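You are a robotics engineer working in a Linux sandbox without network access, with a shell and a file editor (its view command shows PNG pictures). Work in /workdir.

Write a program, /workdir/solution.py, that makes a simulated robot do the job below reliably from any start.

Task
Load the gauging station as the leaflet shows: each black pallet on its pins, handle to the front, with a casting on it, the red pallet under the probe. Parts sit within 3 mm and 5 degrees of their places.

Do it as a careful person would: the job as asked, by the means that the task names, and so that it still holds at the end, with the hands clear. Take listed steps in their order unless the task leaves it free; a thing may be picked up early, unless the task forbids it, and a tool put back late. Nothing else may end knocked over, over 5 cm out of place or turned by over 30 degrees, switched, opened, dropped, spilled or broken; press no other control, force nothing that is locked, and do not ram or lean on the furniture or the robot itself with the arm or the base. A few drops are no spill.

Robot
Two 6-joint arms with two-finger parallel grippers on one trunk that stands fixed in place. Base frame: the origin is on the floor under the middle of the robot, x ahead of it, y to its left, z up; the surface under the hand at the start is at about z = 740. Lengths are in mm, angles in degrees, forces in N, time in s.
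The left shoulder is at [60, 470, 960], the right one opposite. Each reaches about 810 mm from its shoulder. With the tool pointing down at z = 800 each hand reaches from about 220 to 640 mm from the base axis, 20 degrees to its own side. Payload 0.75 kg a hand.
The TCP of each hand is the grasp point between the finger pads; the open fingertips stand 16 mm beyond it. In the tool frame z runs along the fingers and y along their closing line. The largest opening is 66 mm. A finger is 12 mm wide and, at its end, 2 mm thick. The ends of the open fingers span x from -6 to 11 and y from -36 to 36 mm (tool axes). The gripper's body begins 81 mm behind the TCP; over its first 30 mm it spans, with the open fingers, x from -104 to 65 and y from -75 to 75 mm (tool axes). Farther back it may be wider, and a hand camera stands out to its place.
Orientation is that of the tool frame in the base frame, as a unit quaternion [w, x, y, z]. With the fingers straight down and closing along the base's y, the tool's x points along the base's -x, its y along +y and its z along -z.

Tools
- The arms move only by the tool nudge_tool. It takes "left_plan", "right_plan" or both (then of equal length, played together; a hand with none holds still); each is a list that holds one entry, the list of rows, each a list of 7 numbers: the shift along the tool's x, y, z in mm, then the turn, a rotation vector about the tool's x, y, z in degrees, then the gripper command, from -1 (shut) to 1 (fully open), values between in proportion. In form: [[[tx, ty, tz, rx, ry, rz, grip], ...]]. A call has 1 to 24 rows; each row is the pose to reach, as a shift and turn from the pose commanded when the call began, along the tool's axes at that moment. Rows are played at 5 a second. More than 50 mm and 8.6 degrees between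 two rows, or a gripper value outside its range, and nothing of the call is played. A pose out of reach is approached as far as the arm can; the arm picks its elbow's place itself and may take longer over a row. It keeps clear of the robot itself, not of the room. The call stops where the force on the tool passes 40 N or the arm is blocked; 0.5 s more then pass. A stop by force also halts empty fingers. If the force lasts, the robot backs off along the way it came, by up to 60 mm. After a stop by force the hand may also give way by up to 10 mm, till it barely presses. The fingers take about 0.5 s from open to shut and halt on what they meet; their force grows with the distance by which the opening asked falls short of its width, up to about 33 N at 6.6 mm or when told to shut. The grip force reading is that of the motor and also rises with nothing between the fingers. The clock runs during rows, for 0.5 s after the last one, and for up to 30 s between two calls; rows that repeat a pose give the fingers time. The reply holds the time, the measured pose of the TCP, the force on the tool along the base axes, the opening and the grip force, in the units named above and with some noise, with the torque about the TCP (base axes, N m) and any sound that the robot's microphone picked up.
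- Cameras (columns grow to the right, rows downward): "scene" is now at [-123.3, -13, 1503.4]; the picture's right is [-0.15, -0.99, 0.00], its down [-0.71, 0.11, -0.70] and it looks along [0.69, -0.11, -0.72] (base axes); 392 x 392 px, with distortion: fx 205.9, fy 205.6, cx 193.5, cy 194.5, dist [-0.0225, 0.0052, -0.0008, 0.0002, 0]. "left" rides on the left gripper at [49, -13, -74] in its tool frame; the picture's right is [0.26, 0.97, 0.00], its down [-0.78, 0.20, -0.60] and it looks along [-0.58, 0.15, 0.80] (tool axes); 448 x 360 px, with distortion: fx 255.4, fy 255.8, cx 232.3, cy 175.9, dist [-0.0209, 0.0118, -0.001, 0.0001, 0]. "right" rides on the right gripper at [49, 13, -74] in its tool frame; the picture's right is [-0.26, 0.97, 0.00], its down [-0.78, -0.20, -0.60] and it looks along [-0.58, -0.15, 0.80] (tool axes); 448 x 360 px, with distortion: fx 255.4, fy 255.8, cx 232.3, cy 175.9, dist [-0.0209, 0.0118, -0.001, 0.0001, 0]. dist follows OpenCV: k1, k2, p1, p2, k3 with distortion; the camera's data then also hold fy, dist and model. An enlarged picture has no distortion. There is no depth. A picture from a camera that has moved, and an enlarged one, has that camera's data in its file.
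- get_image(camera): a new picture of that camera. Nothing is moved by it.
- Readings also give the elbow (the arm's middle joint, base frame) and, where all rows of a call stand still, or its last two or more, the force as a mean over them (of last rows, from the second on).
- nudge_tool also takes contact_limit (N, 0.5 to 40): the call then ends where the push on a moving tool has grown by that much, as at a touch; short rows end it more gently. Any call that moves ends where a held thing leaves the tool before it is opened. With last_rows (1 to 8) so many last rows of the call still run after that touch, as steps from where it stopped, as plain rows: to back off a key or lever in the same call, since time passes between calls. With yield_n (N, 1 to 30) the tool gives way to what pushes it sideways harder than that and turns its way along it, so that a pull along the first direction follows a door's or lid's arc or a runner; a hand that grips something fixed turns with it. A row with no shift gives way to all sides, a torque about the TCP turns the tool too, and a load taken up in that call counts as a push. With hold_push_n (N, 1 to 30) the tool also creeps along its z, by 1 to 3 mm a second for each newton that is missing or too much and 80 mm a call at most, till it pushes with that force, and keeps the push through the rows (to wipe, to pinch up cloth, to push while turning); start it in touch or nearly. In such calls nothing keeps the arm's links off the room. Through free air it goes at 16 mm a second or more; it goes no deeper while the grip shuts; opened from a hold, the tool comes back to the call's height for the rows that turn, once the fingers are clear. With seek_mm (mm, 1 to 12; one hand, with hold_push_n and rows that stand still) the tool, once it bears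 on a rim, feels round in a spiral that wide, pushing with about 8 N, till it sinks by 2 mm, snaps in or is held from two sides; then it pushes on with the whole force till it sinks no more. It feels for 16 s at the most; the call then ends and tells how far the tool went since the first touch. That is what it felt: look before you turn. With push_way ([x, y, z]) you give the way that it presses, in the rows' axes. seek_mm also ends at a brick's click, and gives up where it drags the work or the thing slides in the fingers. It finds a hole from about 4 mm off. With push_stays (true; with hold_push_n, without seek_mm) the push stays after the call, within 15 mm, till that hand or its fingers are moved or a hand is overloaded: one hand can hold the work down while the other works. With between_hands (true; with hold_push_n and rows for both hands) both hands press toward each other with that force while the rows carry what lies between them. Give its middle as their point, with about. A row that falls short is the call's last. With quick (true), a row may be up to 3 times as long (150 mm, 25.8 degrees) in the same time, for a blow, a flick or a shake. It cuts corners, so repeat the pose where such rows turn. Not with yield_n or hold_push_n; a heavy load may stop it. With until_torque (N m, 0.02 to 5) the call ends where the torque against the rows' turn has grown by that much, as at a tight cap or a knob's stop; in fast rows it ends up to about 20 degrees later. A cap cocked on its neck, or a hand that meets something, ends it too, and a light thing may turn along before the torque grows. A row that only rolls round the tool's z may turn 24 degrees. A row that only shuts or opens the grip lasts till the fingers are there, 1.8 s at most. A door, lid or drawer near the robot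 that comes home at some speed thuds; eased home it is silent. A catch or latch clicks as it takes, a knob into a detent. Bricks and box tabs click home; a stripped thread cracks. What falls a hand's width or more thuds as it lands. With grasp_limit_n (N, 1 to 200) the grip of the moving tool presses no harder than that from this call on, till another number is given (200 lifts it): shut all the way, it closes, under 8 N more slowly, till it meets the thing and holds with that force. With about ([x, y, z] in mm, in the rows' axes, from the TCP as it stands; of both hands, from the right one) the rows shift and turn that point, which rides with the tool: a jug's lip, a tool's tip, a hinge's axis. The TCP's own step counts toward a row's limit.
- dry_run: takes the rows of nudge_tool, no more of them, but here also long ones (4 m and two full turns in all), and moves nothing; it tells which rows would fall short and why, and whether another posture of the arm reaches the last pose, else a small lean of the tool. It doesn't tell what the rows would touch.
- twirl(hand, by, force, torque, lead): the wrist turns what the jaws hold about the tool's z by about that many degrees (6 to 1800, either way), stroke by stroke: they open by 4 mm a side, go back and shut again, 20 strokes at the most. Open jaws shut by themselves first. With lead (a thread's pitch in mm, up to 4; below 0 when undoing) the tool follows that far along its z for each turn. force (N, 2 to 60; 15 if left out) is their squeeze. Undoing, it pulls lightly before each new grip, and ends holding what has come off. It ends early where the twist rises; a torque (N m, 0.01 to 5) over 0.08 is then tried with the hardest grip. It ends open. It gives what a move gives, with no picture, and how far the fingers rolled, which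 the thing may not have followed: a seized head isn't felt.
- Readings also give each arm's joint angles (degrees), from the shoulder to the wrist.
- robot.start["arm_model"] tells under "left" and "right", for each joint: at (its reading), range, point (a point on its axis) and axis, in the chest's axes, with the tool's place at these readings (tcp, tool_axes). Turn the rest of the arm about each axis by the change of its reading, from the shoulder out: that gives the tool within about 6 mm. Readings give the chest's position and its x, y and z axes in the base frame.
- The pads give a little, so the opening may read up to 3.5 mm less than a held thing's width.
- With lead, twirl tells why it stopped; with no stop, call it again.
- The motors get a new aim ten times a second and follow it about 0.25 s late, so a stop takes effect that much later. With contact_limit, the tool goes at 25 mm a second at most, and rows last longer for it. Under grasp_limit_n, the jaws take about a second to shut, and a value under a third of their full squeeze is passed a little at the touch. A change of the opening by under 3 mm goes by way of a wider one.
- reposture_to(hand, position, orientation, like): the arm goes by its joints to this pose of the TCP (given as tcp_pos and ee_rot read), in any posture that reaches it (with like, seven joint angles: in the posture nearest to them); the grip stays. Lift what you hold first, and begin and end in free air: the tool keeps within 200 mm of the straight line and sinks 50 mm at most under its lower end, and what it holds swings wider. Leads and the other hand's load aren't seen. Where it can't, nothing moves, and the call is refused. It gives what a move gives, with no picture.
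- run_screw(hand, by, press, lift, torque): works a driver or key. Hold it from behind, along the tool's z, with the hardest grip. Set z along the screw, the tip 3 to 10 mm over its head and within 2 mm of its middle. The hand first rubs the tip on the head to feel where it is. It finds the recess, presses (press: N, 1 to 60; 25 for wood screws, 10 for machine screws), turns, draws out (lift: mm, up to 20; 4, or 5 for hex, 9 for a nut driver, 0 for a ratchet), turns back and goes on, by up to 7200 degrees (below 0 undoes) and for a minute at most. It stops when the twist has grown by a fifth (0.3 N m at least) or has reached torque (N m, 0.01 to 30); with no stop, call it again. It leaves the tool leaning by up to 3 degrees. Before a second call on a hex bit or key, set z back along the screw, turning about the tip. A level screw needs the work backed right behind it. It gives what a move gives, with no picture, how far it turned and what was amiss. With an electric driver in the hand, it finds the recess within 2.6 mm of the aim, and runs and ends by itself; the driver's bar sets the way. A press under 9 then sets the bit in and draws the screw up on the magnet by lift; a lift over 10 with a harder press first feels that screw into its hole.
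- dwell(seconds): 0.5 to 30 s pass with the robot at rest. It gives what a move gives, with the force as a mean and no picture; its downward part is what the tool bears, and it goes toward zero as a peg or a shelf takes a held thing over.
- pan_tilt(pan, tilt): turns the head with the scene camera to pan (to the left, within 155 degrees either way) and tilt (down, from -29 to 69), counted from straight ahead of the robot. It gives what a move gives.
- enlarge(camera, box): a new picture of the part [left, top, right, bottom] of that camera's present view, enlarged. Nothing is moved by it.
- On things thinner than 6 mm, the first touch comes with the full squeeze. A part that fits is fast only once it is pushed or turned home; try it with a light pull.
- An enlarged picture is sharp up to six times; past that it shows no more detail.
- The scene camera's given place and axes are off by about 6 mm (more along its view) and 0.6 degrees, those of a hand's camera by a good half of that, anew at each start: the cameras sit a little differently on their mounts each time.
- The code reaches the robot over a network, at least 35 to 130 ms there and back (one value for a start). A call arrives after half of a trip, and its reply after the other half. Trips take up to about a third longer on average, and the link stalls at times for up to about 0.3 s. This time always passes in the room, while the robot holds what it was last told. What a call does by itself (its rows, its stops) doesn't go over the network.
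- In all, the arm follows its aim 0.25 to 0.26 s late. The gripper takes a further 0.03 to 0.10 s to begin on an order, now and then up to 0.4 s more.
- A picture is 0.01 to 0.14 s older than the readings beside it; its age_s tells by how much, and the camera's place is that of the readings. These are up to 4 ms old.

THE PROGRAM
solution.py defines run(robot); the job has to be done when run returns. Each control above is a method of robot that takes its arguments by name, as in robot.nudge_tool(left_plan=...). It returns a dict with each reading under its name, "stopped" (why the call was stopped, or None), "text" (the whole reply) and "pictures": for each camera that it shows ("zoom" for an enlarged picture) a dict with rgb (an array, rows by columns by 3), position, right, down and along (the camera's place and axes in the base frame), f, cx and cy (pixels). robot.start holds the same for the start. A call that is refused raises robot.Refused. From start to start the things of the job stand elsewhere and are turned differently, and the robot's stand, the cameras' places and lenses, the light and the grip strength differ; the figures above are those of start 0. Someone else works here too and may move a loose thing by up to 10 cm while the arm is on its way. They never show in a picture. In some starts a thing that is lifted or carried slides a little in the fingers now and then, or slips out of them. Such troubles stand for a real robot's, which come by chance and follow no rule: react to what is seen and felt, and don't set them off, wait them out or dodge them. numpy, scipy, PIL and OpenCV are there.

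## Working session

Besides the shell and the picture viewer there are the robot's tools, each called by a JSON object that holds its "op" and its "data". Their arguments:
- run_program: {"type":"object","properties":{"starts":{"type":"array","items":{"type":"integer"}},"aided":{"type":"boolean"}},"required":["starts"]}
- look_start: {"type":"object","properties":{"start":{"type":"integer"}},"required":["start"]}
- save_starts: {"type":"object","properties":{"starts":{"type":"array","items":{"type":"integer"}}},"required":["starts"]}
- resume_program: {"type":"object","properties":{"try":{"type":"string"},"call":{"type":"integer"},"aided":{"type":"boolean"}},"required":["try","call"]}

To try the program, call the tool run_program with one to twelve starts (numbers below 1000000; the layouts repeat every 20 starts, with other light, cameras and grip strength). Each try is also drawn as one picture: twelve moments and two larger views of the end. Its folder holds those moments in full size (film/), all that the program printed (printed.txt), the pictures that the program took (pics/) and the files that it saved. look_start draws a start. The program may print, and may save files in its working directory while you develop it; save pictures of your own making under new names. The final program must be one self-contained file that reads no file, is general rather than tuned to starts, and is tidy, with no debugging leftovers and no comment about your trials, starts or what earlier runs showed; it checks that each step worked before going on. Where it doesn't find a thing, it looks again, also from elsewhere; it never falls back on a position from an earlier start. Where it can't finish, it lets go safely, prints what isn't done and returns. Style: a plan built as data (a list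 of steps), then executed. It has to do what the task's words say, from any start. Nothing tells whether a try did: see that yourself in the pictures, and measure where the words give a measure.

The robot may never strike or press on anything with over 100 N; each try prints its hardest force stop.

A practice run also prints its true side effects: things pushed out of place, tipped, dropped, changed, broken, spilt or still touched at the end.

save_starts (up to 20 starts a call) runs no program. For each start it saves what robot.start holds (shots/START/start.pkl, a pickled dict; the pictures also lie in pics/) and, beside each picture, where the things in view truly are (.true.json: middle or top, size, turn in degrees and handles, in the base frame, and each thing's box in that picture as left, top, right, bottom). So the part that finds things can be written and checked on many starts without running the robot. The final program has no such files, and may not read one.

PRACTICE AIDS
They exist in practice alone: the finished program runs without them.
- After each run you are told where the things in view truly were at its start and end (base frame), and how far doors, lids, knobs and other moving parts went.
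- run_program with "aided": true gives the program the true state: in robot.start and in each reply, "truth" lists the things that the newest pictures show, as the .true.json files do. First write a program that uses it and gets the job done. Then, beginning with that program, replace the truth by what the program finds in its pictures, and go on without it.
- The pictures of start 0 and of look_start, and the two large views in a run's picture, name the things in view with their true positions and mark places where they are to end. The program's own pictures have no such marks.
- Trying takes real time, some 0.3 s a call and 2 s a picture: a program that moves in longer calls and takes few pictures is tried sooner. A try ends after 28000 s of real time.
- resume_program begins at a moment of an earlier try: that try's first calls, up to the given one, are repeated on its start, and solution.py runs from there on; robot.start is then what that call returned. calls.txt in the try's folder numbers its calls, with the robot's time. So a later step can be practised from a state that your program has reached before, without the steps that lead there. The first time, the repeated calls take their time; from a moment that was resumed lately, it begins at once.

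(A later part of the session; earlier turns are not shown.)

```bash
cd /workdir && cat src/e_survey.py src/f_hand.py
```

```text
# ---------------------------------------------------------------- finding the things

TABLE_Z, TRAY_FLOOR = 740.0, 4.0
AREA = box(190, 760, -700, 620, TABLE_Z, TABLE_Z + 60)  # where loose things are looked for
COUNTS = {"station": 1, "leaflet": 1, "tray": 1, "red": 1, "black": 3, "casting": 3}
GOOD_SHARE = {"station": 0.7, "leaflet": 0.75, "tray": 0.45, "red": 0.78, "black": 0.78, "casting": 0.65}
ON_TABLE = (30, 30, 5, 0.6, 0.6, 20)  # the slack of a fit for what stands on the table
# The enlarged parts of the scene camera's picture, as slopes: left, top, right, bottom.
TILES = [(-0.65, -0.65, 0.65, 0.1)] + [(left, -0.24, left + 0.58, 0.34) for left in (-0.85, -0.29, 0.27)]


def scene_view(robot, pan=0):
    """A sharp view of the table from the head, whose pose is set right by the platform's edge."""
    robot.pan_tilt(pan=pan, tilt=50)
    pictures = [robot.get_image(camera="scene")["pictures"]["scene"]]
    plain = View(pictures[0])
    for tile in TILES:
        pixels = np.clip(np.reshape(tile, (2, 2)) * plain.f + plain.centre, 0, plain.size - 1)
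        pictures.append(robot.enlarge(camera="scene", box=pixels.astype(int).ravel().tolist())["pictures"]["zoom"])
    view = mosaic(pictures, 700, np.array([-0.85, -0.55]), np.array([0.85, 0.34]))
    eye = frame(view.pose[:3, 3])
    edge = Shape([moved_edges(PLATFORM_EDGE, inv(eye))])
    seen = fit([view], edge, inv(view.pose) @ eye, slack=(4, 4, 4, 0.4, 0.4, 0.4), reaches=(20, 14, 8, 4, 2))
    if seen.share > 0.5:
        view.pose = eye @ inv(seen.pose)
    return view


def screens_of(things, camera):
    """What may stand in the way of a camera at that pose, in its frame."""
    back = inv(camera)
    return [(thing.shape, back @ thing.pose, 2) for thing in things] + [(PLATFORM, back, 4)]


def spots(view, kind, count):
    """The places whose colours, seen from above, are most like such a thing's."""
    pitch, height = 3.0, {"casting": 22, "station": 40}.get(kind, 14)
    xs, ys = (np.arange(AREA[:, k].min(), AREA[:, k].max(), pitch) for k in (0, 1))
    grid = np.stack(np.broadcast_arrays(xs[:, None], ys, TABLE_Z + height), axis=-1)
    pixels = view.pixels(apply(inv(view.pose), grid))
    seen = view.shows(pixels) & ~PLATFORM.hides(view.pose[:3, 3], grid.reshape(-1, 3), 6).reshape(grid.shape[:2])
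    colours = view.colours(pixels, 1.0)
    table = np.median(colours[seen], axis=0)
    red, green, blue = np.moveaxis(np.where(seen[..., None], colours / table, 1), -1, 0)

    def disc(image, outer, inner=0.0):
        radii = norm(np.mgrid[-20:21, -20:21], axis=0) * pitch
        kernel = (inner <= radii) & (radii <= outer)
        return cv2.filter2D(image, -1, kernel / kernel.sum())

    if kind == "casting":
        likeness = 2 * disc(red, 26.5, 21) - disc(red, 19, 15) - disc(red, 37, 31)
    elif kind == "black":
        dark = np.clip(0.85 - np.max([red - 0.25, green, blue - 0.2], axis=0), 0, 0.25)
        likeness = disc(dark, 42) - disc(dark, 60, 54) / 2
    else:
        likeness = disc({"red": red - green, "tray": blue - red}[kind], 45)
        if kind == "tray":
            likeness = cv2.GaussianBlur(likeness, (0, 0), 15)
    peaks = np.argwhere(likeness == cv2.dilate(likeness, np.ones((13, 13))))
    peaks = sorted(map(tuple, peaks), key=lambda peak: -likeness[peak])[:count]
    return [grid[peak][:2] for peak in peaks]


def guesses_for(view, kind, found):
    """Groups of poses that such a thing may have, and how far (mm) from them it may be."""
    if kind == "station":
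        return [[level(x, y, TABLE_Z, yaw) for yaw in range(-12, 13, 3)] for x in (440, 520, 600) for y in (-120, 0, 120)], 75
    if kind == "leaflet":
        station = found[0].pose
        return [[station @ level(x, y, 0, yaw) for yaw in range(-24, 25, 3)] for x in (120, 180) for y in (-120, -20, 80)], 65
    if kind == "tray":
        return [[level(x, y + along, TABLE_Z, yaw) for yaw in range(-40, 41, 5) for along in (-50, 0, 50)]
                for x, y in spots(view, kind, 2)], 40
    if kind == "casting":
        return [[level(x, y, TABLE_Z + TRAY_FLOOR)] for x, y in spots(view, kind, 10)], 12
    return [[level(x, y, TABLE_Z, yaw) for yaw in range(0, 360, 10)] for x, y in spots(view, kind, 2 * COUNTS[kind] + 1)], 32


def stood(pose, eye, height):
    """The level pose at that height which looks from the eye like the given one."""
    place = eye + (pose[:3, 3] - eye) * (height - eye[2]) / (pose[2, 3] - eye[2])
    return level(*place, yaw_of(pose))


def find(view, kind, found, count):
    """Up to count things of a kind in a view, besides those already found."""
    back, shape, screens = inv(view.pose), SHAPES[kind], screens_of(found, view.pose)
    groups, reach = guesses_for(view, kind, found)
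    fits = []
    for group in groups:
        reach_px = reach * view.f[0] / (back @ group[0])[2, 3]
        for _, pose in search(view, shape, [back @ guess for guess in group], screens, reach_px, 1.5 + reach / 50)[:2]:
            prior = back @ stood(view.pose @ pose, view.pose[:3, 3], group[0][2, 3])
            fits.append(fit([view], shape, prior, screens, slack=ON_TABLE, reaches=(5, 3, 2, 2)))
            if kind == "casting":
                fits[-1] = fit([view], shape, by_lugs(view, fits[-1].pose, screens), screens, slack=ON_TABLE, reaches=(2, 2))
    things = []
    for best in sorted(fits, key=lambda result: -result.merit):
        pose = stood(view.pose @ best.pose, view.pose[:3, 3], groups[0][0][2, 3])
        rivals = [thing for thing in found + things if thing.kind == kind or {thing.kind, kind} <= {"black", "red", "casting"}]
        if len(things) < count and best.share > GOOD_SHARE[kind] and all(gap(pose, rival.pose)[0] > 45 for rival in rivals):
            things.append(Thing(kind, pose)); things[-1].fit = best
    return things


def by_lugs(view, pose, screens):
    """A casting's pose turned about its axis to where the bright lugs show."""
    ring = visible_edges(LUG_RING, pose, screens)
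    if len(ring) < 30:
        return pose
    red = view.colours(view.pixels(apply(pose, ring[:, :3]))[None], 0.8)[0, :, 0]
    bright = np.clip(red - np.median(red), 0, None)
    waves = 360 / LUG_PITCH
    phase = np.angle((bright - bright.mean()) @ np.exp(1j * waves * np.arctan2(ring[:, 1], ring[:, 0])), deg=True)
    return pose @ level(0, 0, 0, phase / waves)

# ---------------------------------------------------------------- the hands

FINGERTIP = np.array([2.7, 0, 15.4])  # the middle of the fingers' ends, in the tool's frame
WEIGHTS = {"black": (1.0, (-15, 0, 11)), "red": (1.3, (-12, 0, 14)), "casting": (0.15, (0, 0, 8))}  # with their middles
CLOSE_SHARE = 0.6  # of a thing's edges, those that must show in a hand's picture


def rod(first, second):
    """A pose at one point whose z points to the other."""
    along = (second - first) / norm(second - first)
    across = np.cross(along, [0.01, 0.02, 1])
    across /= norm(across)
    return frame(first, np.column_stack([across, np.cross(along, across), along]))


def locate(views, shape, expected, screens, reach):
    """The best fit of a shape within reach mm of an expected pose, in the camera's frame."""
    slack = (30, 30, 30, 8, 8, 8)
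    best = fit(views, shape, expected, screens, slack=slack)
    if best.share < 0.85:
        ray = expected[:3, 3] / norm(expected[:3, 3])
        guesses = [frame(expected[:3, 3] * scale, turn(roll * ray) @ expected[:3, :3] @ turn((0, pitch, 0)))
                   for scale in (0.93, 1, 1.07) for pitch, roll in ((0, 0), (0, -3), (0, 3), (0, -6), (0, 6), (6, 0), (-6, 0))]
        reach_px = min(75, reach * views[0].f[0] / max(expected[2, 3], 100))
        starts = search(views[0], shape, guesses, screens, reach_px, 2.5)[:5]
        best = max([best] + [fit(views, shape, start, screens, slack=slack) for _, start in starts],
                   key=lambda result: result.merit)
    if best.count >= 30:
        best = fit(views, shape, best.pose, screens, slack=slack, reaches=(3, 2, 1.5))
    return best


def outlines(things, others, camera):
    """The edges of things that show past each other and past the others, in the room's frame."""
    return np.vstack([moved_edges(visible_edges(CLOSE_SHAPES[thing.kind], inv(camera) @ thing.pose,
                                                screens_of([each for each in things + others if each is not thing], camera)),
                                  thing.pose) for thing in things])


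class Hand(Arm):
    """An arm with its camera. What the cameras see ties the motors' readings to the room."""

    def __init__(self, robot, name):
        super().__init__(robot, name)
        self.lens = View(robot.start["pictures"][name])
        self.told_mount = self.mount = inv(self.pose) @ self.lens.pose  # the camera, in the tool's frame
        self.shift, self.twist = np.zeros(3), np.eye(3)
        self.load, self.hold = None, None  # what it carries, and that thing's pose in the tool's frame
        self.rest = frame((330, 480 * self.side, 1100), tool(0))

    @property
    def place(self):
        """The tool's pose in the room."""
        return frame(self.pose[:3, 3] + self.shift, self.twist @ self.pose[:3, :3])

    @place.setter
    def place(self, place):
        self.shift, self.twist = place[:3, 3] - self.pose[:3, 3], place[:3, :3] @ self.pose[:3, :3].T

    @property
    def camera(self):
        return self.place @ self.mount

    def reading(self, place):
        """What the motors read with the tool at a place."""
        return frame(place[:3, 3] - self.shift, self.twist.T @ place[:3, :3])

    def carry(self, thing, hold=None):
        """From now on it holds this thing, or nothing."""
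        self.load, self.hold, self.weight = thing, hold, 0.0
        if thing:
            self.weight, middle = WEIGHTS[thing.kind]
            self.weight_at = apply(hold, middle)

    def move(self, place, pace=12.0, **options):
        return self.go(self.reading(place), pace, **options)

    def parts(self, place=None):
        """Its gripper, links and load as things, here or at another place."""
        place = self.place if place is None else place
        elbow, wrist, _ = self.links(self.joints(place))
        parts = [Thing("gripper", place, GRIPPER), Thing("fingers", place, fingers_shape(round(self.width))),
                 Thing("link", rod(self.shoulder, elbow), LINK), Thing("link", rod(elbow, wrist), LINK)]
        return parts + ([Thing(self.load.kind, place @ self.hold)] if self.load else [])

    def view_of(self, picture):
        view = View(picture)
        self.pose = view.pose @ inv(self.told_mount)
        return view

    def look(self):
        return self.view_of(self.robot.get_image(camera=self.name)["pictures"][self.name])

    def zoom(self, points):
        """An enlarged picture of the part of its view where these points are."""
        lens = self.lens
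        pixels = lens.pixels(apply(inv(self.camera), points))
        size = (lens.size - 1) * np.clip((np.ptp(pixels, axis=0) + 24) / lens.size, 0.2, 1).max()
        corner = np.clip((pixels.min(axis=0) + pixels.max(axis=0) - size) / 2, 0, lens.size - 1 - size)
        part = np.concatenate([corner, corner + size]).astype(int).tolist()
        return self.view_of(self.robot.enlarge(camera=self.name, box=part)["pictures"]["zoom"])

    def screens(self, things):
        """What may stand before its camera, its own fingers included."""
        return screens_of(things, self.camera) + [(fingers_shape(round(self.width)), inv(self.mount), 1.0)]

    def in_view(self, place, points):
        """How many of the points would be well inside its picture, with the hand at a place."""
        points = apply(inv(place), points)
        points = apply(inv(self.mount), points[~fingers_shape(FULL_OPENING).hides(self.mount[:3, 3], points, 4)])
        return self.lens.shows(self.lens.pixels(points), 25).sum()

    def calibrate(self):
        """Find how the camera sits on its mount, from the outline of the open fingers."""
        view, shape, told = self.look(), fingers_shape(round(self.width)), inv(self.told_mount)
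        view.rgb = np.repeat(np.clip(view.rgb.max(axis=2, keepdims=True), 40, 95), 3, axis=2)
        fits = [fit([view], shape, told @ frame(offset), prior=told, slack=(5, 5, 5, 0.2, 0.2, 0.2),
                    reaches=(14, 10, 6, 3, 2)) for offset in itertools.product((-4, 4), repeat=3)]
        best = max(fits, key=lambda result: result.share)
        note(self.name, 'calibrate', best.share, six(inv(best.pose) @ told))
        if best.share > 0.8:
            self.mount = inv(best.pose)
        return best.share > 0.8

    def seek(self, views, thing, others, reach):
        """A thing's pose in the camera's frame, within reach mm of where it should be."""
        shape, expected, screens = CLOSE_SHAPES.get(thing.kind, thing.shape), inv(self.camera) @ thing.pose, self.screens(others)
        best = locate(views, shape, expected, screens, reach)
        debug(f'{self.name} {thing.kind}', views[0], [(shape, best.pose, screens)], best); note('   off', six(inv(expected) @ best.pose)); keep_seek(views, thing.kind, expected, screens, reach, best, shape)
        if best.share < CLOSE_SHARE or best.count < 30:
            raise Trouble(f"the {self.name} hand doesn't see the {thing.kind}")
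        return best.pose

    def sight(self, views, things, others, centre, reach):
        """Tell the hand's place from pictures of things that stand still round a centre, past the others."""
        edges = moved_edges(outlines(things, others, self.camera), inv(centre))
        edges[:, 12] = ALWAYS
        group = Thing(things[0].kind + " where it was", centre, Shape([edges]))
        self.place = centre @ inv(self.mount @ self.seek(views, group, [], reach))
        note('   corr', self.name, 'q', self.joints(self.pose).round(1), 'shift', self.shift, 'twist', rotvec(self.twist)); LOG.append((self.name, 0, self.pose, self.place))
```

```bash
cd /workdir && cat src/g_plan.py
```

```text
# ---------------------------------------------------------------- room to move

MARGIN = 32.0  # kept on the way, where the hand's place is known from the motors alone


def nearest(points, things, limit):
    """How near the points come to the things; limit at the most."""
    low, high = points.min(axis=0), points.max(axis=0)
    middle, radius = (low + high) / 2, norm(high - low) / 2
    for thing in things:
        back = inv(thing.pose)
        centre = apply(back, middle)
        if norm(centre - np.clip(centre, thing.shape.low, thing.shape.high)) < radius + limit:
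            limit = min(limit, thing.shape.distance(apply(back, points), max(limit, 1)))
    return limit


def body_clearance(hand, place, things, limit):
    """How near the gripper's body and the arm come to the things and the table."""
    elbow, wrist, _ = hand.links(hand.joints(place))
    body, arm = apply(place, GRIPPER.skin), np.vstack([np.linspace(end, elbow, 10) for end in (hand.shoulder, wrist)])
    return min(nearest(body, things, limit), body[:, 2].min() - TABLE_Z, nearest(arm, things, limit + 38) - 38)


def platform_clearance(place, limit):
    """The robot keeps its hands off its platform as if they were fully open."""
    return PLATFORM.distance(apply(place, np.vstack([GRIPPER.skin, fingers_shape(FULL_OPENING).skin])), limit)


def clearance(hand, place, things, limit=MARGIN):
    """How near the hand, its arm and its load come to anything."""
    points = apply(place, fingers_shape(round(hand.width)).skin)
    if hand.load:
        points = np.vstack([points, apply(place @ hand.hold, hand.load.shape.skin)])
    return min(body_clearance(hand, place, things, limit), platform_clearance(place, limit), nearest(points, things, limit),
               PLATFORM.distance(points, limit), points[:, 2].min() - TABLE_Z)


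def raised(hand, place, height):
    """A place lifted to a height and drawn in toward the shoulder as far as the arm's reach asks."""
    if height <= place[2, 3]:
        return place
    place = shifted(place, z=height - place[2, 3])
    inward = hand.shoulder[:2] - (place[:2, 3] - WRIST_TO_TCP * place[:2, 2])
    for _ in range(40):
        if hand.joints(place)[2] > JOINT_RANGE[2, 0] + 4:
            break
        place = shifted(place, *(5 * inward / norm(inward)))
    return place


def standoff(place, distance):
    """A place back from another, half along the fingers and half upward."""
    way = [0, 0, 1] - place[:3, 2]
    return shifted(place, *(distance * way / norm(way)))


def sweep(hand, first, last, keep_level):
    """A smooth way between two places, by the joints or with the load kept level; empty if there is none."""
    start, end = hand.joints(first), hand.joints(last)
    span = max(gap(first, last)[0] / 22, np.abs((end - start) / [2.5, 2.5, 3, 5, 5, 6]).max())
    shares = eased(1 + int(1.5 * span))
    path = [hand.pose_at(start + share * (end - start)) for share in shares]
    if not keep_level:
        return path
    yaw = yaw_of(last @ inv(first))
    for swing in (yaw, yaw - 360 * np.sign(yaw)):
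        lean = rotvec(turn((0, 0, -swing)) @ last[:3, :3] @ first[:3, :3].T)
        turns = [turn((0, 0, share * swing)) @ turn(share * lean) @ first[:3, :3] for share in shares]
        level_path = [frame(place[:3, 3] + WRIST_TO_TCP * (axes[:, 2] - place[:3, 2]), axes) for place, axes in zip(path, turns)]
        leeway = hand.leeway([first] + level_path)
        if np.abs(np.diff(hand.joints(np.array([first] + level_path)), axis=0)).max() < 12 \
                and leeway.min() > min(0, leeway[0], leeway[-1]) - 1:
            return level_path
    return []


# A way's height, and its middle stop: how far along, how much of the turn is done, and how far toward the robot.
DETOURS = sorted(itertools.product((0, 830, 860, 900, 950, 1000, 1060, 1130),
                                   [(0, 0, 0), *itertools.product((0.2, 0.6, 0.9, 1.15), (0, 0.5, 1), (70, 130, 190))]),
                 key=lambda detour: max(detour[0], 800) + 0.3 * detour[1][2])


def route(hand, start, goal, things, keep_level=False):
    """The lowest way from start to goal that keeps the margin, as far as its ends do; empty if there is none."""
    ends, lifts = [(end, clearance(hand, end, things)) for end in (start, goal)], {}

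    def is_clear(place):
        wanted = min([MARGIN] + [room + 0.15 * gap(place, end)[0] for end, room in ends])
        return clearance(hand, place, things) > wanted - 4

    for height, (share, turned, pull) in DETOURS:
        if 0 < height <= min(start[2, 3], goal[2, 3]):
            continue
        if height not in lifts:
            lifts[height] = [raised(hand, start, height), raised(hand, goal, height)]
        stops = lifts[height]
        if pull:
            position = blend(*stops, share)[:3, 3] - [pull, 0, 0]
            position[2] = max(stop[2, 3] for stop in stops)
            stops = [stops[0], frame(position, blend(*stops, turned)[:3, :3]), stops[1]]
        if not all(stop is start or stop is goal or hand.leeway(stop) > -3 and is_clear(stop) for stop in stops):
            continue
        legs = [sweep(hand, first, last, keep_level) for first, last in zip([start] + stops, stops + [goal]) if first is not last]
        path = [place for leg in legs for place in leg]
        if all(legs) and all(map(is_clear, path[4::8] + path[::8] + path[2::4])):
            return path
    return []


# ---------------------------------------------------------------- where to watch from

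def lookouts(hand, centre, scenes, obstacles):
    """Places from which the hand's camera sees much of each scene (things, and others before them), the best first."""
    choices = []
    for distance, slope, heading in itertools.product((220, 270, 330), (25, 40, 52), range(0, 360, 15)):
        axes = tool(heading, slope)
        camera = frame(centre - distance * axes[:, 2], axes)
        turns = [axes @ turn((0, 0, spin)) @ turn((0, 14, 0)) for spin in range(-150, 151, 30)]
        places = [frame(camera[:3, 3] - each @ hand.mount[:3, 3], each) for each in turns]
        places = [(leeway, place) for leeway, place in zip(hand.leeway(places), places) if leeway > 3]
        if places and nearest(camera[None, :3, 3], obstacles, 60) >= 60:
            seen = [outlines(things, others, camera)[:, :3] for things, others in scenes]
            for leeway, place in places:
                counts = np.array([min(hand.in_view(place, points), 160) for points in seen])
                choices.append((counts.min() * counts.mean() * min(leeway + 40, 60) / distance ** 0.5, place))
    for _, place in sorted(choices, key=lambda choice: -choice[0]):
        if clearance(hand, place, obstacles, 50) >= 50:
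            yield place


# ---------------------------------------------------------------- choosing grips

@dataclass(eq=False)
class Grip:
    """A way to hold a kind of thing."""
    pose: np.ndarray  # the tool's, in the thing's frame
    liking: float
    opening: float
    width: tuple  # what the fingers read when they hold it


@dataclass
class Handling:
    """How a kind of thing is held and brought to its seat."""
    grips: list
    turns: list  # the turns about its z that leave it the same
    entry: float  # how high over its seat it meets the pins or the spigot
    approach: list  # (x, z) from its seat: where it is looked at on its way in


def pallet_grips(x, z, liking, opening, width, lean=0, most=50):
    """Fingers that close along a pallet's length, so that its weight can't turn it between them.

    Their ends are at x and z; they tilt to the side by up to most, and lean back toward the handle's end."""
    grips = []
    for heading, tilt in itertools.product((-90, 90), range(-most, most + 1, 10)):
        axes = turn((0, -lean, 0)) @ tool(heading, tilt)
        tips = np.array([x, 0, z + 4.5 * abs(np.sin(np.radians(tilt)))])
        grips.append(Grip(frame(tips - axes @ FINGERTIP, axes), liking * (1 - abs(tilt) / 250), opening, width))
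    return grips


def casting_grip(tilt, depth, liking):
    """Castings are held across their wall, between the lugs."""
    axes = tool(0, tilt)
    return Grip(frame([0, 0, depth] - axes @ (FINGERTIP - [0, 0, 6]), axes), liking * (1 - abs(tilt) / 200), FULL_OPENING, (45, 58))


HANDLE_GRIPS = pallet_grips(-68.9, 15.3, 1.0, FULL_OPENING, (55, 60)) + pallet_grips(-68.2, 10.0, 0.7, FULL_OPENING, (58.5, 64), 17, 20)
HANDLING = {
    "black": Handling(HANDLE_GRIPS + pallet_grips(0, 21.5, 0.7, 28, (14, 19)), [0], PIN_HEIGHT, [(0, 42), (0, 11)]),
    "red": Handling(HANDLE_GRIPS + pallet_grips(0, 21, 0.9, 54, (36, 42)), [0], PIN_HEIGHT, [(-105, 32), (-55, 14), (0, 11)]),
    "casting": Handling([casting_grip(tilt, *kind) for tilt in range(-50, 51, 10) for kind in ((10, 1.0), (15, 0.7))],
                        list(range(0, 360, LUG_PITCH)), SPIGOT_TOP - BOSS_TOP, [(0, 44), (0, 17)]),
}
LOOK_DISTANCES = (80, 28)  # from where a hand looks at what it is about to grip
LIFT = 38.0


def hover(kind, pose, grip, seating):
    """The hand's place over a thing's pose, after lifting it or before it goes in."""
    x, z = HANDLING[kind].approach[0] if seating else (0, LIFT)
    return pose @ shifted(grip.pose, x=x, z=z)


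def fitness(hand, kind, grip, pose, things, seating):
    """From 0 to 1, how much room a hand has to take or leave a thing at a pose with this grip."""
    places = [pose @ grip.pose, standoff(pose @ grip.pose, LOOK_DISTANCES[0]), hover(kind, pose, grip, seating)]
    score = min(1.0, hand.leeway(places).min() / 18)
    for place in places:
        if score > 0:
            fingers = apply(place, fingers_shape(grip.opening).skin)
            score = min(score, (platform_clearance(place, 23) - 3) / 20, (nearest(fingers, things, 11) - 2) / 9,
                        (body_clearance(hand, place, things, 30) - 6) / 24)
    return score


@dataclass
class Hold:
    """A way to hold a thing where it is taken or left."""
    score: float
    hand: Hand
    grip: Grip
    pose: np.ndarray
    seating: bool = False

    @property
    def place(self):
        return self.pose @ self.grip.pose


def holds(hands, kind, pose, things, seating=False):
    """All holds that have room, for any of the thing's like poses."""
    handling, found = HANDLING[kind], []
    for hand, grip, yaw in itertools.product(hands, handling.grips, handling.turns):
        turned = pose @ level(0, 0, 0, yaw)
        found.append(Hold(grip.liking * fitness(hand, kind, grip, turned, things, seating), hand, grip, turned, seating))
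    return [hold for hold in found if hold.score > 0]


def direct_moves(takes, leaves):
    """(score, take, leave) for each pair of holds with one grip."""
    return [(min(take.score, leave.score) * (1 + 0.1 * max(take.score, leave.score) - gap(take.pose, leave.pose)[1] / 900), take, leave)
            for take in takes for leave in leaves if take.hand is leave.hand and take.grip is leave.grip]


def relay_moves(thing, takes, leaves, station, things, count=6):
    """Moves to a free spot on the table from where another grip leads on."""
    centres = [apply(station.pose, (x, y, 0)) for x in range(-220, 81, 30) for y in range(-520, 351, 30)]
    centres = [centre for centre in centres if centre[0] > 270 and nearest(centre[None] + [0, 0, 10], things, 65) >= 65]
    if not (takes and leaves and centres):
        return []
    spots = np.array([[level(*centre, yaw) for yaw in range(0, 360, 20)] for centre in centres])
    firsts, seconds = (np.array([np.minimum(hold.score, hold.hand.leeway(spots @ hold.grip.pose) / 22) for hold in each])
                       for each in (takes, leaves))
    onward = np.max([np.roll(seconds.max(axis=0), yaw // 20, axis=1) for yaw in HANDLING[thing.kind].turns], axis=0)
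    hopes = np.minimum(firsts.max(axis=0), onward) - norm(spots[..., :3, 3] - thing.pose[:3, 3], axis=-1) / 2000
    moves = []
    for index in np.argsort(-hopes, axis=None)[:1500]:
        where = np.unravel_index(index, hopes.shape)
        spot, take = spots[where], takes[firsts[:, where[0], where[1]].argmax()]
        if hopes[where] < 0.05 or sum(move[0] > hopes[where] - 0.15 for move in moves) >= count:
            break
        if nearest(apply(spot, thing.shape.skin), things, 25) < 25:
            continue
        score = min(take.score, fitness(take.hand, thing.kind, take.grip, spot, things, False))
        if score > 0:
            rooms = []
            for yaw in HANDLING[thing.kind].turns:
                second = seconds[:, where[0], (where[1] + yaw // 20) % hopes.shape[1]]
                leave = leaves[second.argmax()]
                rooms.append(min(second.max(), fitness(leave.hand, thing.kind, leave.grip, spot @ level(0, 0, 0, yaw), things, False)))
            score = min(score, max(rooms), hopes[where]) * (1 - gap(take.pose, spot)[1] / 900)
            moves.append((score, take, Hold(score, take.hand, take.grip, spot)))
    return [move for move in moves if move[0] > 0]
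```

```bash
cd /workdir && cat src/h_cell.py src/z_run.py dbg.py
```

```text
# ---------------------------------------------------------------- the work

NAMES = {"black": "a black pallet", "red": "the red pallet", "casting": "a casting"}
NEST_NAMES = ["in the left nest", "in the middle nest", "in the right nest", "under the probe"]
SEATED_MM, SEATED_DEGREES = 2.2, 3.5  # the most that a thing may be seen off its seat


@dataclass(frozen=True)
class Step:
    """A thing of that kind is to sit in that nest."""
    kind: str
    nest: int

    def __str__(self):
        return f"{NAMES[self.kind]} {NEST_NAMES[self.nest]}"


def is_home(off):
    return norm(off[:3, 3]) < SEATED_MM and norm(rotvec(off)) < SEATED_DEGREES


class Cell:
    """The two hands, what is known of the things, and the moves that load the station."""

    def __init__(self, robot):
        self.robot = robot
        self.hands = [Hand(robot, "left"), Hand(robot, "right")]
        self.things = []
        self.seated = {}  # for each step that is done, its thing
        self.taken = None  # the last hold taken, with the hand's reading there
        self.blamed = []  # hands and places that have failed

    @property
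    def station(self):
        return self.things[0]

    def other(self, hand):
        return self.hands[hand is self.hands[0]]

    def besides(self, *things):
        return [thing for thing in self.things if thing not in things]

    def obstacles(self, hand):
        return self.besides(hand.load, self.other(hand).load) + self.other(hand).parts()

    def landmarks(self):
        return [self.station] + [thing for thing in self.seated.values() if thing.kind != "casting"]

    def seat_of(self, step):
        return self.station.pose @ NESTS[step.nest] @ level(0, 0, BOSS_TOP if step.kind == "casting" else 0)

    def failures(self, hand, place, distance=15, angle=14):
        """How often it has failed near this place."""
        return sum(hand is each and np.less(gap(place, there), (distance, angle)).all() for each, there in self.blamed)

    # ---- getting about

    def prepare(self):
        for hand in self.hands:
            hand.go(hand.rest, 40)
            hand.reposture(hand.rest)
            hand.calibrate()

    def travel(self, hand, goal, path=None):
        things = self.obstacles(hand)
        path = path or hand.load and route(hand, hand.place, goal, things, True) or route(hand, hand.place, goal, things)
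        if not path:
            raise Trouble(f"the {hand.name} hand has no free way", hand, goal)
        arrived = hand.follow([hand.reading(place) for place in path])
        if hand.load:
            self.check_grip(hand)
        if not arrived:
            raise Trouble(f"the {hand.name} hand didn't get to its place", hand, goal)

    def park(self, hand):
        for _ in range(4):
            try:
                if gap(hand.pose, hand.rest)[0] > 30:
                    self.travel(hand, hand.rest)
                break
            except Trouble as trouble:
                print(trouble)
                hand.move(raised(hand, hand.place, hand.place[2, 3] + 40), 8, free=False)
        hand.place = hand.pose
        if hand.opening != FULL_OPENING:
            hand.grip(FULL_OPENING)
        hand.reposture(hand.rest)

    def survey(self):
        """Look at the whole table: check what is known, and search for the rest."""
        view = scene_view(self.robot)
        kept = []
        for thing in self.things:
            screens = screens_of(self.besides(thing), view.pose)
            seen = fit([view], thing.shape, inv(view.pose) @ thing.pose, screens, slack=(2, 2, 1, 0.5, 0.5, 2), reaches=(3, 2))
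            distance, angle = gap(view.pose @ seen.pose, thing.pose)
            note('check', thing.kind, round(seen.share, 2), seen.count, round(distance, 1), round(angle, 1))
            if thing is self.station or seen.share > GOOD_SHARE[thing.kind] - 0.1 and distance < 4 and angle < 4:
                kept.append(thing)
        self.things = kept
        self.seated = {step: thing for step, thing in self.seated.items() if thing in kept}
        for kind, count in COUNTS.items():
            missing = count - sum(thing.kind == kind for thing in self.things)
            if missing:
                self.things += find(view, kind, self.things, missing)
            if not self.things:
                raise Trouble("the station isn't to be seen")
        debug('survey', view, [(t.shape, inv(view.pose) @ t.pose) for t in self.things], k=1); note('things', ' '.join(t.kind[0] for t in self.things))

    # ---- one thing from one place to another

    def choose(self, thing, goal):
        """The best holds to take a thing and to leave it: at its goal, or else on the way there."""
        things = self.besides(thing)
        takes, leaves = holds(self.hands, thing.kind, thing.pose, things), holds(self.hands, thing.kind, goal, things, True)
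        for hold in takes + leaves:
            hold.score *= 0.4 ** self.failures(hold.hand, hold.place)
        moves = direct_moves(takes, leaves)
        if max((move[0] for move in moves), default=0) < 0.45:
            moves += [(0.6 * score, take, leave) for score, take, leave in relay_moves(thing, takes, leaves, self.station, things)]
        for score, take, leave in sorted(moves, key=lambda move: -move[0])[:10]:
            hand = take.hand
            hand.carry(thing, inv(take.grip.pose))
            path = route(hand, hover(thing.kind, take.pose, take.grip, False),
                         hover(thing.kind, leave.pose, leave.grip, leave.seating), self.obstacles(hand), True)
            hand.carry(None)
            if path:
                note('move', thing.kind, hand.name, round(score, 2), 'grip z', take.grip.pose[:3, 2], 'at', take.grip.pose[0, 3].round(), 'seat' if leave.seating else leave.pose[:2, 3])
                return take, leave
        raise Trouble(f"there is no way to move the {thing.kind}")

    def take(self, thing, hold):
        hand = hold.hand
        thing.pose = hold.pose
        self.travel(hand, standoff(hold.place, LOOK_DISTANCES[0]))
        for distance, reach in zip(LOOK_DISTANCES, (45, 10)):
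            if distance < LOOK_DISTANCES[0]:
                hand.move(standoff(hold.place, distance))
            before = hand.place
            try:
                hand.sight([hand.look()], [thing], self.besides(thing), thing.pose, reach)
            except Trouble as trouble:
                raise Trouble(str(trouble), hand, hold.place)
            if gap(before, hand.place)[0] > 0.8 * reach or norm(rotvec(hand.twist)) > 14:
                hand.place = before
                raise Trouble(f"the {thing.kind} has been moved")
        if not hand.can_reach(hand.reading(hold.place)):
            raise Trouble(f"the {hand.name} hand can't reach the {thing.kind} that way", hand, hold.place)
        hand.grip(hold.grip.opening)
        hand.move(standoff(hold.place, 8), 8)
        for _ in range(3):
            hand.move(hold.place, 4, free=False)
            note('   at grip', six(inv(hold.pose) @ hand.place @ inv(hold.grip.pose)))
            if gap(hand.place, hold.place)[0] < 2.5:
                break
        if gap(hand.place, hold.place)[0] > 4.5:
            raise Trouble(f"the {hand.name} hand doesn't get round the {thing.kind}", hand, hold.place)
        hand.grip(0)
        hand.carry(thing, inv(hold.grip.pose))
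        self.taken = hold, hand.pose
        note('   width', hand.width)
        self.check_grip(hand, hand, hold.place)
        hand.move(shifted(hand.place, z=LIFT), 8)
        self.check_grip(hand)

    def check_grip(self, hand, *blame):
        low, high = self.taken[0].grip.width
        if not low < hand.width < high:
            thing = hand.load
            note('LOST at', six(hand.place @ hand.hold), 'width', hand.width)
            hand.carry(None)
            self.things.remove(thing)
            raise Trouble(f"the {thing.kind} isn't in the fingers", *blame)

    def release(self, hand):
        hand.load.pose = hand.place @ hand.hold
        hand.carry(None)
        hand.grip(self.taken[0].grip.opening)
        hand.move(standoff(hand.place, LOOK_DISTANCES[0]), 8)

    def set_down(self, hold):
        hand = hold.hand
        self.travel(hand, shifted(hold.place, z=LIFT))
        hand.move(shifted(hold.place, z=8), 8)
        hand.move(shifted(hold.place, z=-3), 3, free=False)
        self.release(hand)

    def post_watcher(self, hold):
        """Bring the other hand to where its camera sees the load go in."""
        hand, watcher = hold.hand, self.other(hold.hand)
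        ends, others = [hand.parts(), hand.parts(hold.place)], self.besides(hand.load)
        scenes = [(parts[-1:], others + parts[:-1]) for parts in ends]
        scenes.append((self.landmarks(), self.besides(hand.load, *self.landmarks()) + ends[0]))
        centre = np.mean([parts[-1].pose[:3, 3] for parts in ends], axis=0)
        obstacles = others + ends[0] + ends[1] + hand.parts(standoff(hold.place, LOOK_DISTANCES[0]))
        places = (place for place in lookouts(watcher, centre, scenes, obstacles) if not self.failures(watcher, place, 70, 180))
        for place in itertools.islice(places, 12):
            path = route(watcher, watcher.place, place, self.obstacles(watcher))
            if path:
                return self.travel(watcher, place, path)
        raise Trouble("there is no place to watch from", hand, hold.place)

    def tie(self, hand, seat):
        """Tell the watching hand's place from the station, and the carrying hand's from its load."""
        watcher, landmarks = self.other(hand), self.landmarks()
        others, view = self.besides(hand.load, *landmarks), watcher.look()
        watcher.sight([view], landmarks, others + hand.parts(), seat, 45)
        self.watch(hand, view, 30)
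        close = watcher.zoom(apply(seat, box(-60, 60, -50, 50, -22, 0)))
        watcher.sight([close, view], landmarks, others + hand.parts(), seat, 5)
        self.watch(hand)

    def watch(self, hand, view=None, reach=15):
        """Tell a hand's place from where the other one sees its load."""
        watcher, (*parts, carried) = self.other(hand), hand.parts()
        views = [view or watcher.zoom(carried.points)]
        hand.place = watcher.camera @ watcher.seek(views, carried, self.besides(hand.load) + parts, reach) @ inv(hand.hold)
        if norm(rotvec(hand.twist)) > 16:
            raise Trouble(f"the {carried.kind} has turned in the fingers")

    def post_and_tie(self, hold):
        hand, watcher = hold.hand, self.other(hold.hand)
        for _ in range(3):
            self.post_watcher(hold)
            places = hand.place, watcher.place
            try:
                return self.tie(hand, hold.pose)
            except Trouble as trouble:
                print(trouble); note('RETRY', trouble)
                hand.place, watcher.place = places
                self.check_grip(hand)
                self.blamed.append((watcher, watcher.place))
        raise Trouble(f"the {hand.load.kind} can't be watched going in", hand, hold.place)

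    def insert(self, hold):
        """Lower the load onto its pins or spigot, setting it right as the other hand sees it."""
        hand, seat, handling = hold.hand, hold.pose, HANDLING[hold.hand.load.kind]

        def offset():
            self.check_grip(hand)
            self.watch(hand)
            off = inv(seat) @ hand.place @ hand.hold
            note('   LOAD', six(off), 'shift', hand.shift, 'twist', rotvec(hand.twist))
            return off

        def bring(x, z, pace=6, **options):
            hand.move(seat @ frame((x, 0, z)) @ inv(hand.hold), pace, **options)
            return offset()

        def wiggle():
            spots = [(1.5 * np.cos(angle), 1.5 * np.sin(angle), -3) for angle in np.radians(np.arange(0, 720, 60))]
            hand.follow([hand.reading(seat @ frame(spot) @ inv(hand.hold)) for spot in spots + [(0, 0, -3)]], free=False)
            return offset()

        for x, z in handling.approach:
            off = bring(x, z)
        for _ in range(14):
            if norm(off[:2, 3]) < 1.6 and norm(rotvec(off)) < 2 and off[2, 3] > handling.entry - 1:
                off = bring(0, -2, 3, free=False)
                if 1.8 < off[2, 3] < handling.entry + 1:
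                    off = wiggle()
                if is_home(shifted(off, z=-min(off[2, 3], 1.5))):
                    return
            off = bring(0, handling.approach[-1][1], 4)
        raise Trouble(f"the {hand.load.kind} doesn't go in", hand, hold.place)

    def seat(self, step, hold):
        hand, watcher, thing = hold.hand, self.other(hold.hand), hold.hand.load
        self.travel(hand, hover(step.kind, hold.pose, hold.grip, True))
        self.post_and_tie(hold)
        self.insert(hold)
        self.release(hand)
        thing.pose = watcher.camera @ watcher.seek([watcher.zoom(thing.points)], thing, self.besides(thing) + hand.parts(), 10)
        note('   FINAL', six(inv(hold.pose) @ thing.pose))
        if not is_home(inv(hold.pose) @ thing.pose):
            raise Trouble(f"the {thing.kind} doesn't sit right")
        thing.pose, self.seated[step] = hold.pose, thing
        self.park(watcher)

    def carry_out(self, step):
        """Bring the rightmost loose thing of its kind toward its seat."""
        loose = [thing for thing in self.things if thing.kind == step.kind and thing not in self.seated.values()]
        if not loose:
            raise Trouble(f"no loose {step.kind} is to be seen")
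        thing = min(loose, key=lambda each: each.pose[1, 3])
        take, leave = self.choose(thing, self.seat_of(step))
        self.take(thing, take)
        if leave.seating:
            self.seat(step, leave)
        else:
            self.set_down(leave)
        self.park(take.hand)

    # ---- after a mishap

    def put_back(self, hand):
        """Return the load to where it was taken; failing that, lower it onto what lies beneath."""
        hold, reading = self.taken
        try:
            self.check_grip(hand)
            hand.move(shifted(hand.place, z=15), 6)
            hand.shift, hand.twist = hold.place[:3, 3] - reading[:3, 3], hold.place[:3, :3] @ reading[:3, :3].T
            self.set_down(hold)
        except Trouble as trouble:
            print(trouble)
        if hand.load:
            points, things = hand.parts()[-1].points, self.besides(hand.load)
            drop = next(z for z in range(0, 600, 2) if points[:, 2].min() - z < TABLE_Z or nearest(points - [0, 0, z], things, 1) < 1)
            hand.move(shifted(hand.place, z=-drop), 4, free=False)
            self.release(hand)

    def recover(self):
        """Put back what is still held, and get both hands out of the way."""
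        for hand in sorted(self.hands, key=lambda each: each.load is not None):
            if hand.load:
                self.put_back(hand)
            elif gap(hand.pose, hand.rest)[0] > 30:
                if hand.opening == 0 and hand.width > 3:
                    hand.grip(min(hand.width + 14, FULL_OPENING))
                if clearance(hand, hand.place, self.obstacles(hand)) < MARGIN:
                    hand.move(standoff(hand.place, 40), 8)
            self.park(hand)


PLAN = [Step(kind, nest) for kind in ("black", "casting") for nest in (2, 1, 0)] + [Step("red", 3)]


def run(robot):
    cell = Cell(robot)
    cell.prepare()
    troubles = 0
    try:
      while troubles < 8:
        cell.survey()
        left = [step for step in PLAN if step not in cell.seated]
        if not left:
            break
        note('=====', left[0], round(time.time() - T0), 'call', robot.calls)
        try:
            cell.carry_out(left[0])
        except Trouble as trouble:
            print(left[0], trouble); note('TROUBLE', trouble)
            troubles += 1
            if 'no loose' in str(trouble) or 'no way to' in str(trouble): break
            if trouble.blame:
                cell.blamed.append(trouble.blame)
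            cell.recover()
    except Trouble as e:
        print('fatal', e)
    print(len(cell.seated), 'seated', round(time.time() - T0), round(time.process_time()))

# ---- development only
import os, pickle, time
T0=time.time(); LOG=[]; MOVES=[]; CALLS=[]
np.set_printoptions(precision=2,suppress=True,linewidth=200)
_N=[0]
def _draw(view,items,k=1.5):
    im=cv2.resize(np.clip(view.rgb[...,::-1],0,255).astype(np.uint8),None,fx=k,fy=k,interpolation=cv2.INTER_CUBIC)
    for it in items:
        shape,pose=it[:2]; screens=it[2] if len(it)>2 else ()
        e,px,n=edge_image(view,visible_edges(shape,pose,screens),pose)
        if not len(e): continue
        m,s=nearest_steps(view,e,px,n,2)
        for u,nn,mm,ss in zip(px,n,m,s):
            t=np.array([nn[1],-nn[0]])*1.2
            cv2.line(im,tuple((((u-t+.5)*k-.5)*16).round().astype(int)),tuple((((u+t+.5)*k-.5)*16).round().astype(int)),(0,255,0) if ss>0.008 and abs(mm)<1.3 else (255,0,255),1,cv2.LINE_AA,4)
    return im
def debug(name,view,items,*fits,k=1.5):
    _N[0]+=1
    im=_draw(view,items,k); txt=f'{_N[0]} {name} '+' '.join(f'{f.share:.2f}/{f.count}' for f in fits)
    cv2.putText(im,txt,(4,16),0,.55,(0,0,0),3); cv2.putText(im,txt,(4,16),0,.55,(0,255,255),1)
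    cv2.imwrite(f'd{_N[0]:03d}.jpg',im); note(txt)
_LOG=open('dbg.txt','w')
def note(*a): print(*a,file=_LOG,flush=True)
def six(T): return np.concatenate([T[:3,3],rotvec(T)])

SEEKS=[]; _SH={}
def keep_seek(views,kind,expected,screens,reach,best,shape):
    for sh,_,_ in screens: _SH[id(sh)]=[h.points for h in sh.hulls]
    SEEKS.append(dict(n=_N[0],edges=shape.edges.astype(np.float32) if kind not in SHAPES else None,views=[(v.pose[:3,3],v.f,v.centre) for v in views],kind=kind,expected=expected,screens=[(id(s),p,m) for s,p,m in screens],reach=reach,pose=best.pose,share=best.share,count=best.count))
class _Counting:
    def __init__(self, robot): self._r=robot; self.calls=0; self.start=robot.start; self.Refused=robot.Refused
    def __getattr__(self, name):
        f=getattr(self._r,name)
        def g(**k):
            self.calls+=1
            r=f(**k); CALLS.append((self.calls,name,k,{a:b for a,b in r.items() if a!='pictures'}))
            if r.get('stopped') or 'as far as the arm can' in r['text']: note('STOP call',self.calls,r['text'][:420].replace('\n',' | '))
            return r
        return g
if 'run' in globals():
    _run=run
    def run(robot):
        try: return _run(_Counting(robot))
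        finally: pickle.dump(CALLS, open('calls.pkl', 'wb')); pickle.dump((LOG,MOVES), open('log.pkl', 'wb')); pickle.dump((SEEKS,_SH), open('seeks.pkl', 'wb'))
```

```bash
cd /workdir && cat g7.py g5.py g6.py devv.py seeks.py mont.py; ls runs | tail -12
```

```text
from g5 import *
import sys
class Rb: start=pickle.load(open('shots/0/start.pkl','rb'))
H=[Hand(Rb,'left'),Hand(Rb,'right')]
def nm(h): 
    z=h.grip[:3,2]; return f"{h.hand.name[0]}{'f' if h.grip[0,0]>0 else 'u'}{np.degrees(np.arctan2(z[0],-z[2])):.0f}{'L' if abs(z[1])>.01 else ''}"
for s in map(int,sys.argv[1:]):
    t0=time.time(); th=[Thing(k,p) for k,p in pickle.load(open(f'survey/{s}/found.pkl','rb'))]; st=th[0]; done=[]; o=[]
    for h in H: h.pose=h.rest
    for kind,n in [('black',2),('black',1),('black',0),('casting',2),('casting',1),('casting',0),('red',3)]:
        t=min([x for x in th if x.kind==kind and x not in done],key=lambda x:x.pose[1,3]); goal=st.pose@NESTS[n]@level(0,0,22*(kind=='casting'))
        ot=[x for x in th if x is not t]; w=f'{kind[0]}{n}'
        for k in range(3):
            takes=holds(H,kind,t.pose,ot); leaves=holds(H,kind,goal,ot,True); M=direct_moves(takes,leaves)
            if max([m[0] for m in M],default=0)<.45: M+=[(sc*.6,a,b) for sc,a,b in relay_moves(t,takes,leaves,st,ot)]
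            p=None
            for j,(sc,a,b) in enumerate(sorted(M,key=lambda m:-m[0])[:10]):
                h=a.hand; other=H[h is H[0]]; obs=ot+other.parts(); h.load=t; h.hold=inv(a.grip); h.width=50 if kind=='casting' else 30
                hov=hover(kind,b.pose,b.grip,b.seating); p=route(h,hover(kind,a.pose,a.grip,False),hov,obs,True)
                if p: break
                h.load=None
            if not p: w+=f' NONE({len(takes)},{len(leaves)},{len(M)})'; break
            relay=not b.seating; w+=f" {'#'*j}{nm(a)}:{sc:.2f}"+(f'>{b.pose[:2,3].round().astype(int)}' if relay else '')
            mz=max((q@h.hold)[2,3] for q in p)-740
            if mz>150: w+=f' (z{mz:.0f})'
            if not relay and not (kind=='casting' and a.grip[0,2]<.26):
                fin=b.place; tg=Thing(kind,b.pose); parts=h.parts(fin)[:4]; anchor=st if kind!='casting' else min([x for x in done if x.kind=='black'],key=lambda x:gap(x.pose,goal)[0])
                ok=False
                for j,pl in enumerate(lookouts(other,[tg,anchor],ot+parts+[tg],ot+parts+h.parts(hov)+h.parts(standoff(fin,80)))):
                    if route(other,other.rest,pl,ot+h.parts(hov)): ok=True; break
                    if j>8: break
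                if ok:
                    cam=pl@other.mount; d=cam[:3,3]-goal[:3,3]; w+=f" e{norm(d):.0f}/{np.degrees(np.arcsin(d[2]/norm(d))):.0f}/{len(visible_edges(tg.shape,inv(cam)@tg.pose,screens_of(ot+parts,cam)))}"
                else: w+=' NOEYE'
            h.load=None; h.width=66
            if not route(h,h.rest,standoff(a.place,80),obs+[t]): w+=' NOROUTE1'
            t.pose=b.pose
            if not route(h,standoff(b.place,80),h.rest,obs+[t]): w+=' NOROUTE3'
            if not relay: break
        t.pose=goal; done.append(t); o.append(w)
    print(s,f'{time.time()-t0:.0f}s',' | '.join(o),flush=True)
from devv import *
def sv(s):
    view=mosaic([load(f'survey/{s}/pics/{n:03d}') for n in (3,10,4,5,6,7,8,9)],700,np.array([-.85,-.55]),np.array([.85,.34]))
    eye = frame(view.pose[:3, 3])
    edge = Shape([moved_edges(PLATFORM_EDGE, inv(eye))], [box(-1, 1, -1, 1, 500, 501)])
    seen = fit([view], edge, inv(view.pose) @ eye, slack=(4, 4, 4, 0.4, 0.4, 0.4), reaches=(20, 14, 8, 4, 2))
    view.pose = eye @ inv(seen.pose); view.es=seen.share
    return view
def truth(s): return json.load(open(f'shots/{s}/pics/000_scene.true.json'))
from g5 import *
import sys
for k in GOOD_SHARE: GOOD_SHARE[k]=0
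for s in map(int,sys.argv[1:]):
    v=sv(s); found=[]; T=truth(s)['things']; line=f'{s}: e{v.es:.2f}'
    for kind,n in COUNTS.items():
        t=time.time(); th=find(v,kind,found,n+1); found+=th[:n]
        line+=f' {kind[:3]}'
        for k,x in enumerate(th):
            name={'black':'small pallet','red':'small master pallet','casting':'small casting'}.get(kind)
            c=apply(x.pose,{'black':[-24,0,0],'red':[-24,0,0],'leaflet':[96,0,0]}.get(kind,[0,0,0]))
            C=[t for t in T if t['name']==name]
            if C and k<n:
                b=min(C,key=lambda t:norm(t['centre'][:2]-c[:2])); e=f" {c[0]-b['centre'][0]:.0f},{c[1]-b['centre'][1]:.0f},{wrap(yaw_of(x.pose)-b['yaw']-90,60 if kind=='casting' else 360):.0f}"
            else: e='x' if k>=n else ''
            line+=f' [{x.fit.share*100:.0f}{e}]'
    print(line)
    pickle.dump([(x.kind,x.pose) for x in found],open(f'survey/{s}/found.pkl','wb'))
import json,glob,pickle,os,time
for f in sorted(glob.glob('/workdir/src/[a-y]_*.py')): exec(compile(open(f).read(),f,'exec'))
from dev import load,mont
from explib import q2R
np.set_printoptions(precision=2,suppress=True,linewidth=200)
def draw(view,items,k=2):
    im=cv2.resize(np.clip(view.rgb[...,::-1],0,255).astype(np.uint8),None,fx=k,fy=k,interpolation=cv2.INTER_CUBIC)
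    for it in items:
        shape,pose=it[:2]; screens=it[2] if len(it)>2 else ()
        e,px,n=edge_image(view,visible_edges(shape,pose,screens),pose)
        if not len(e): continue
        m,s=nearest_steps(view,e,px,n,2)
        for u,nn,mm,ss in zip(px,n,m,s):
            t=np.array([nn[1],-nn[0]])*1.2
            cv2.line(im,tuple((((u-t+.5)*k-.5)*16).round().astype(int)),tuple((((u+t+.5)*k-.5)*16).round().astype(int)),(0,255,0) if ss>0.008 and abs(mm)<1.3 else (255,0,255),1,cv2.LINE_AA,4)
    return im
from devv import *
def seeks(run,kind=None):
    SK,SH=pickle.load(open(f'{run}/seeks.pkl','rb'))
    shapes={k:Shape(solids=v) for k,v in SH.items()}
    js={f:json.load(open(f)) for f in sorted(glob.glob(f'{run}/pics/*.json')) if 'true' not in f}
    out=[]
    for s in SK:
        if kind and s['kind']!=kind: continue
        vs=[]
        for pos,f,c in s['views']:
            m=[k for k,j in js.items() if abs(j['f']-f[0])<1e-3 and norm(np.array(j['position'])-pos)<1e-3 and abs(j['cx']-c[0])<1e-3]
            if m: vs.append(View(load(m[0][:-5]+'.png')))
        if len(vs)==len(s['views']):
            s=dict(s,views=vs,screens=[(shapes[i],p,m) for i,p,m in s['screens']],run=run); out.append(s)
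    return out
import sys,cv2,numpy as np,glob,os
def mont(files,out,cols=4,scale=1):
    ims=[]
    for f in files:
        im=cv2.imread(f) if isinstance(f,str) else f
        if scale!=1: im=cv2.resize(im,None,fx=scale,fy=scale,interpolation=cv2.INTER_CUBIC if scale>1 else cv2.INTER_AREA)
        if isinstance(f,str): cv2.putText(im,os.path.basename(f)[:-4],(3,14),0,0.5,(0,255,255),1)
        ims.append(im)
    h=max(i.shape[0] for i in ims); w=max(i.shape[1] for i in ims)
    rows=(len(ims)+cols-1)//cols
    M=np.zeros((rows*h,cols*w,3),np.uint8)
    for k,i in enumerate(ims): M[k//cols*h:k//cols*h+i.shape[0],k%cols*w:k%cols*w+i.shape[1]]=i
    cv2.imwrite(out,M)
if __name__=='__main__':
    mont(sys.argv[4:],sys.argv[1],int(sys.argv[2]),float(sys.argv[3]))
038_start24
038_start25
038_start27
039_start22
040_start22
041_start22
042_start22
043_start22
044_start21
044_start22
044_start42
045_start21
```

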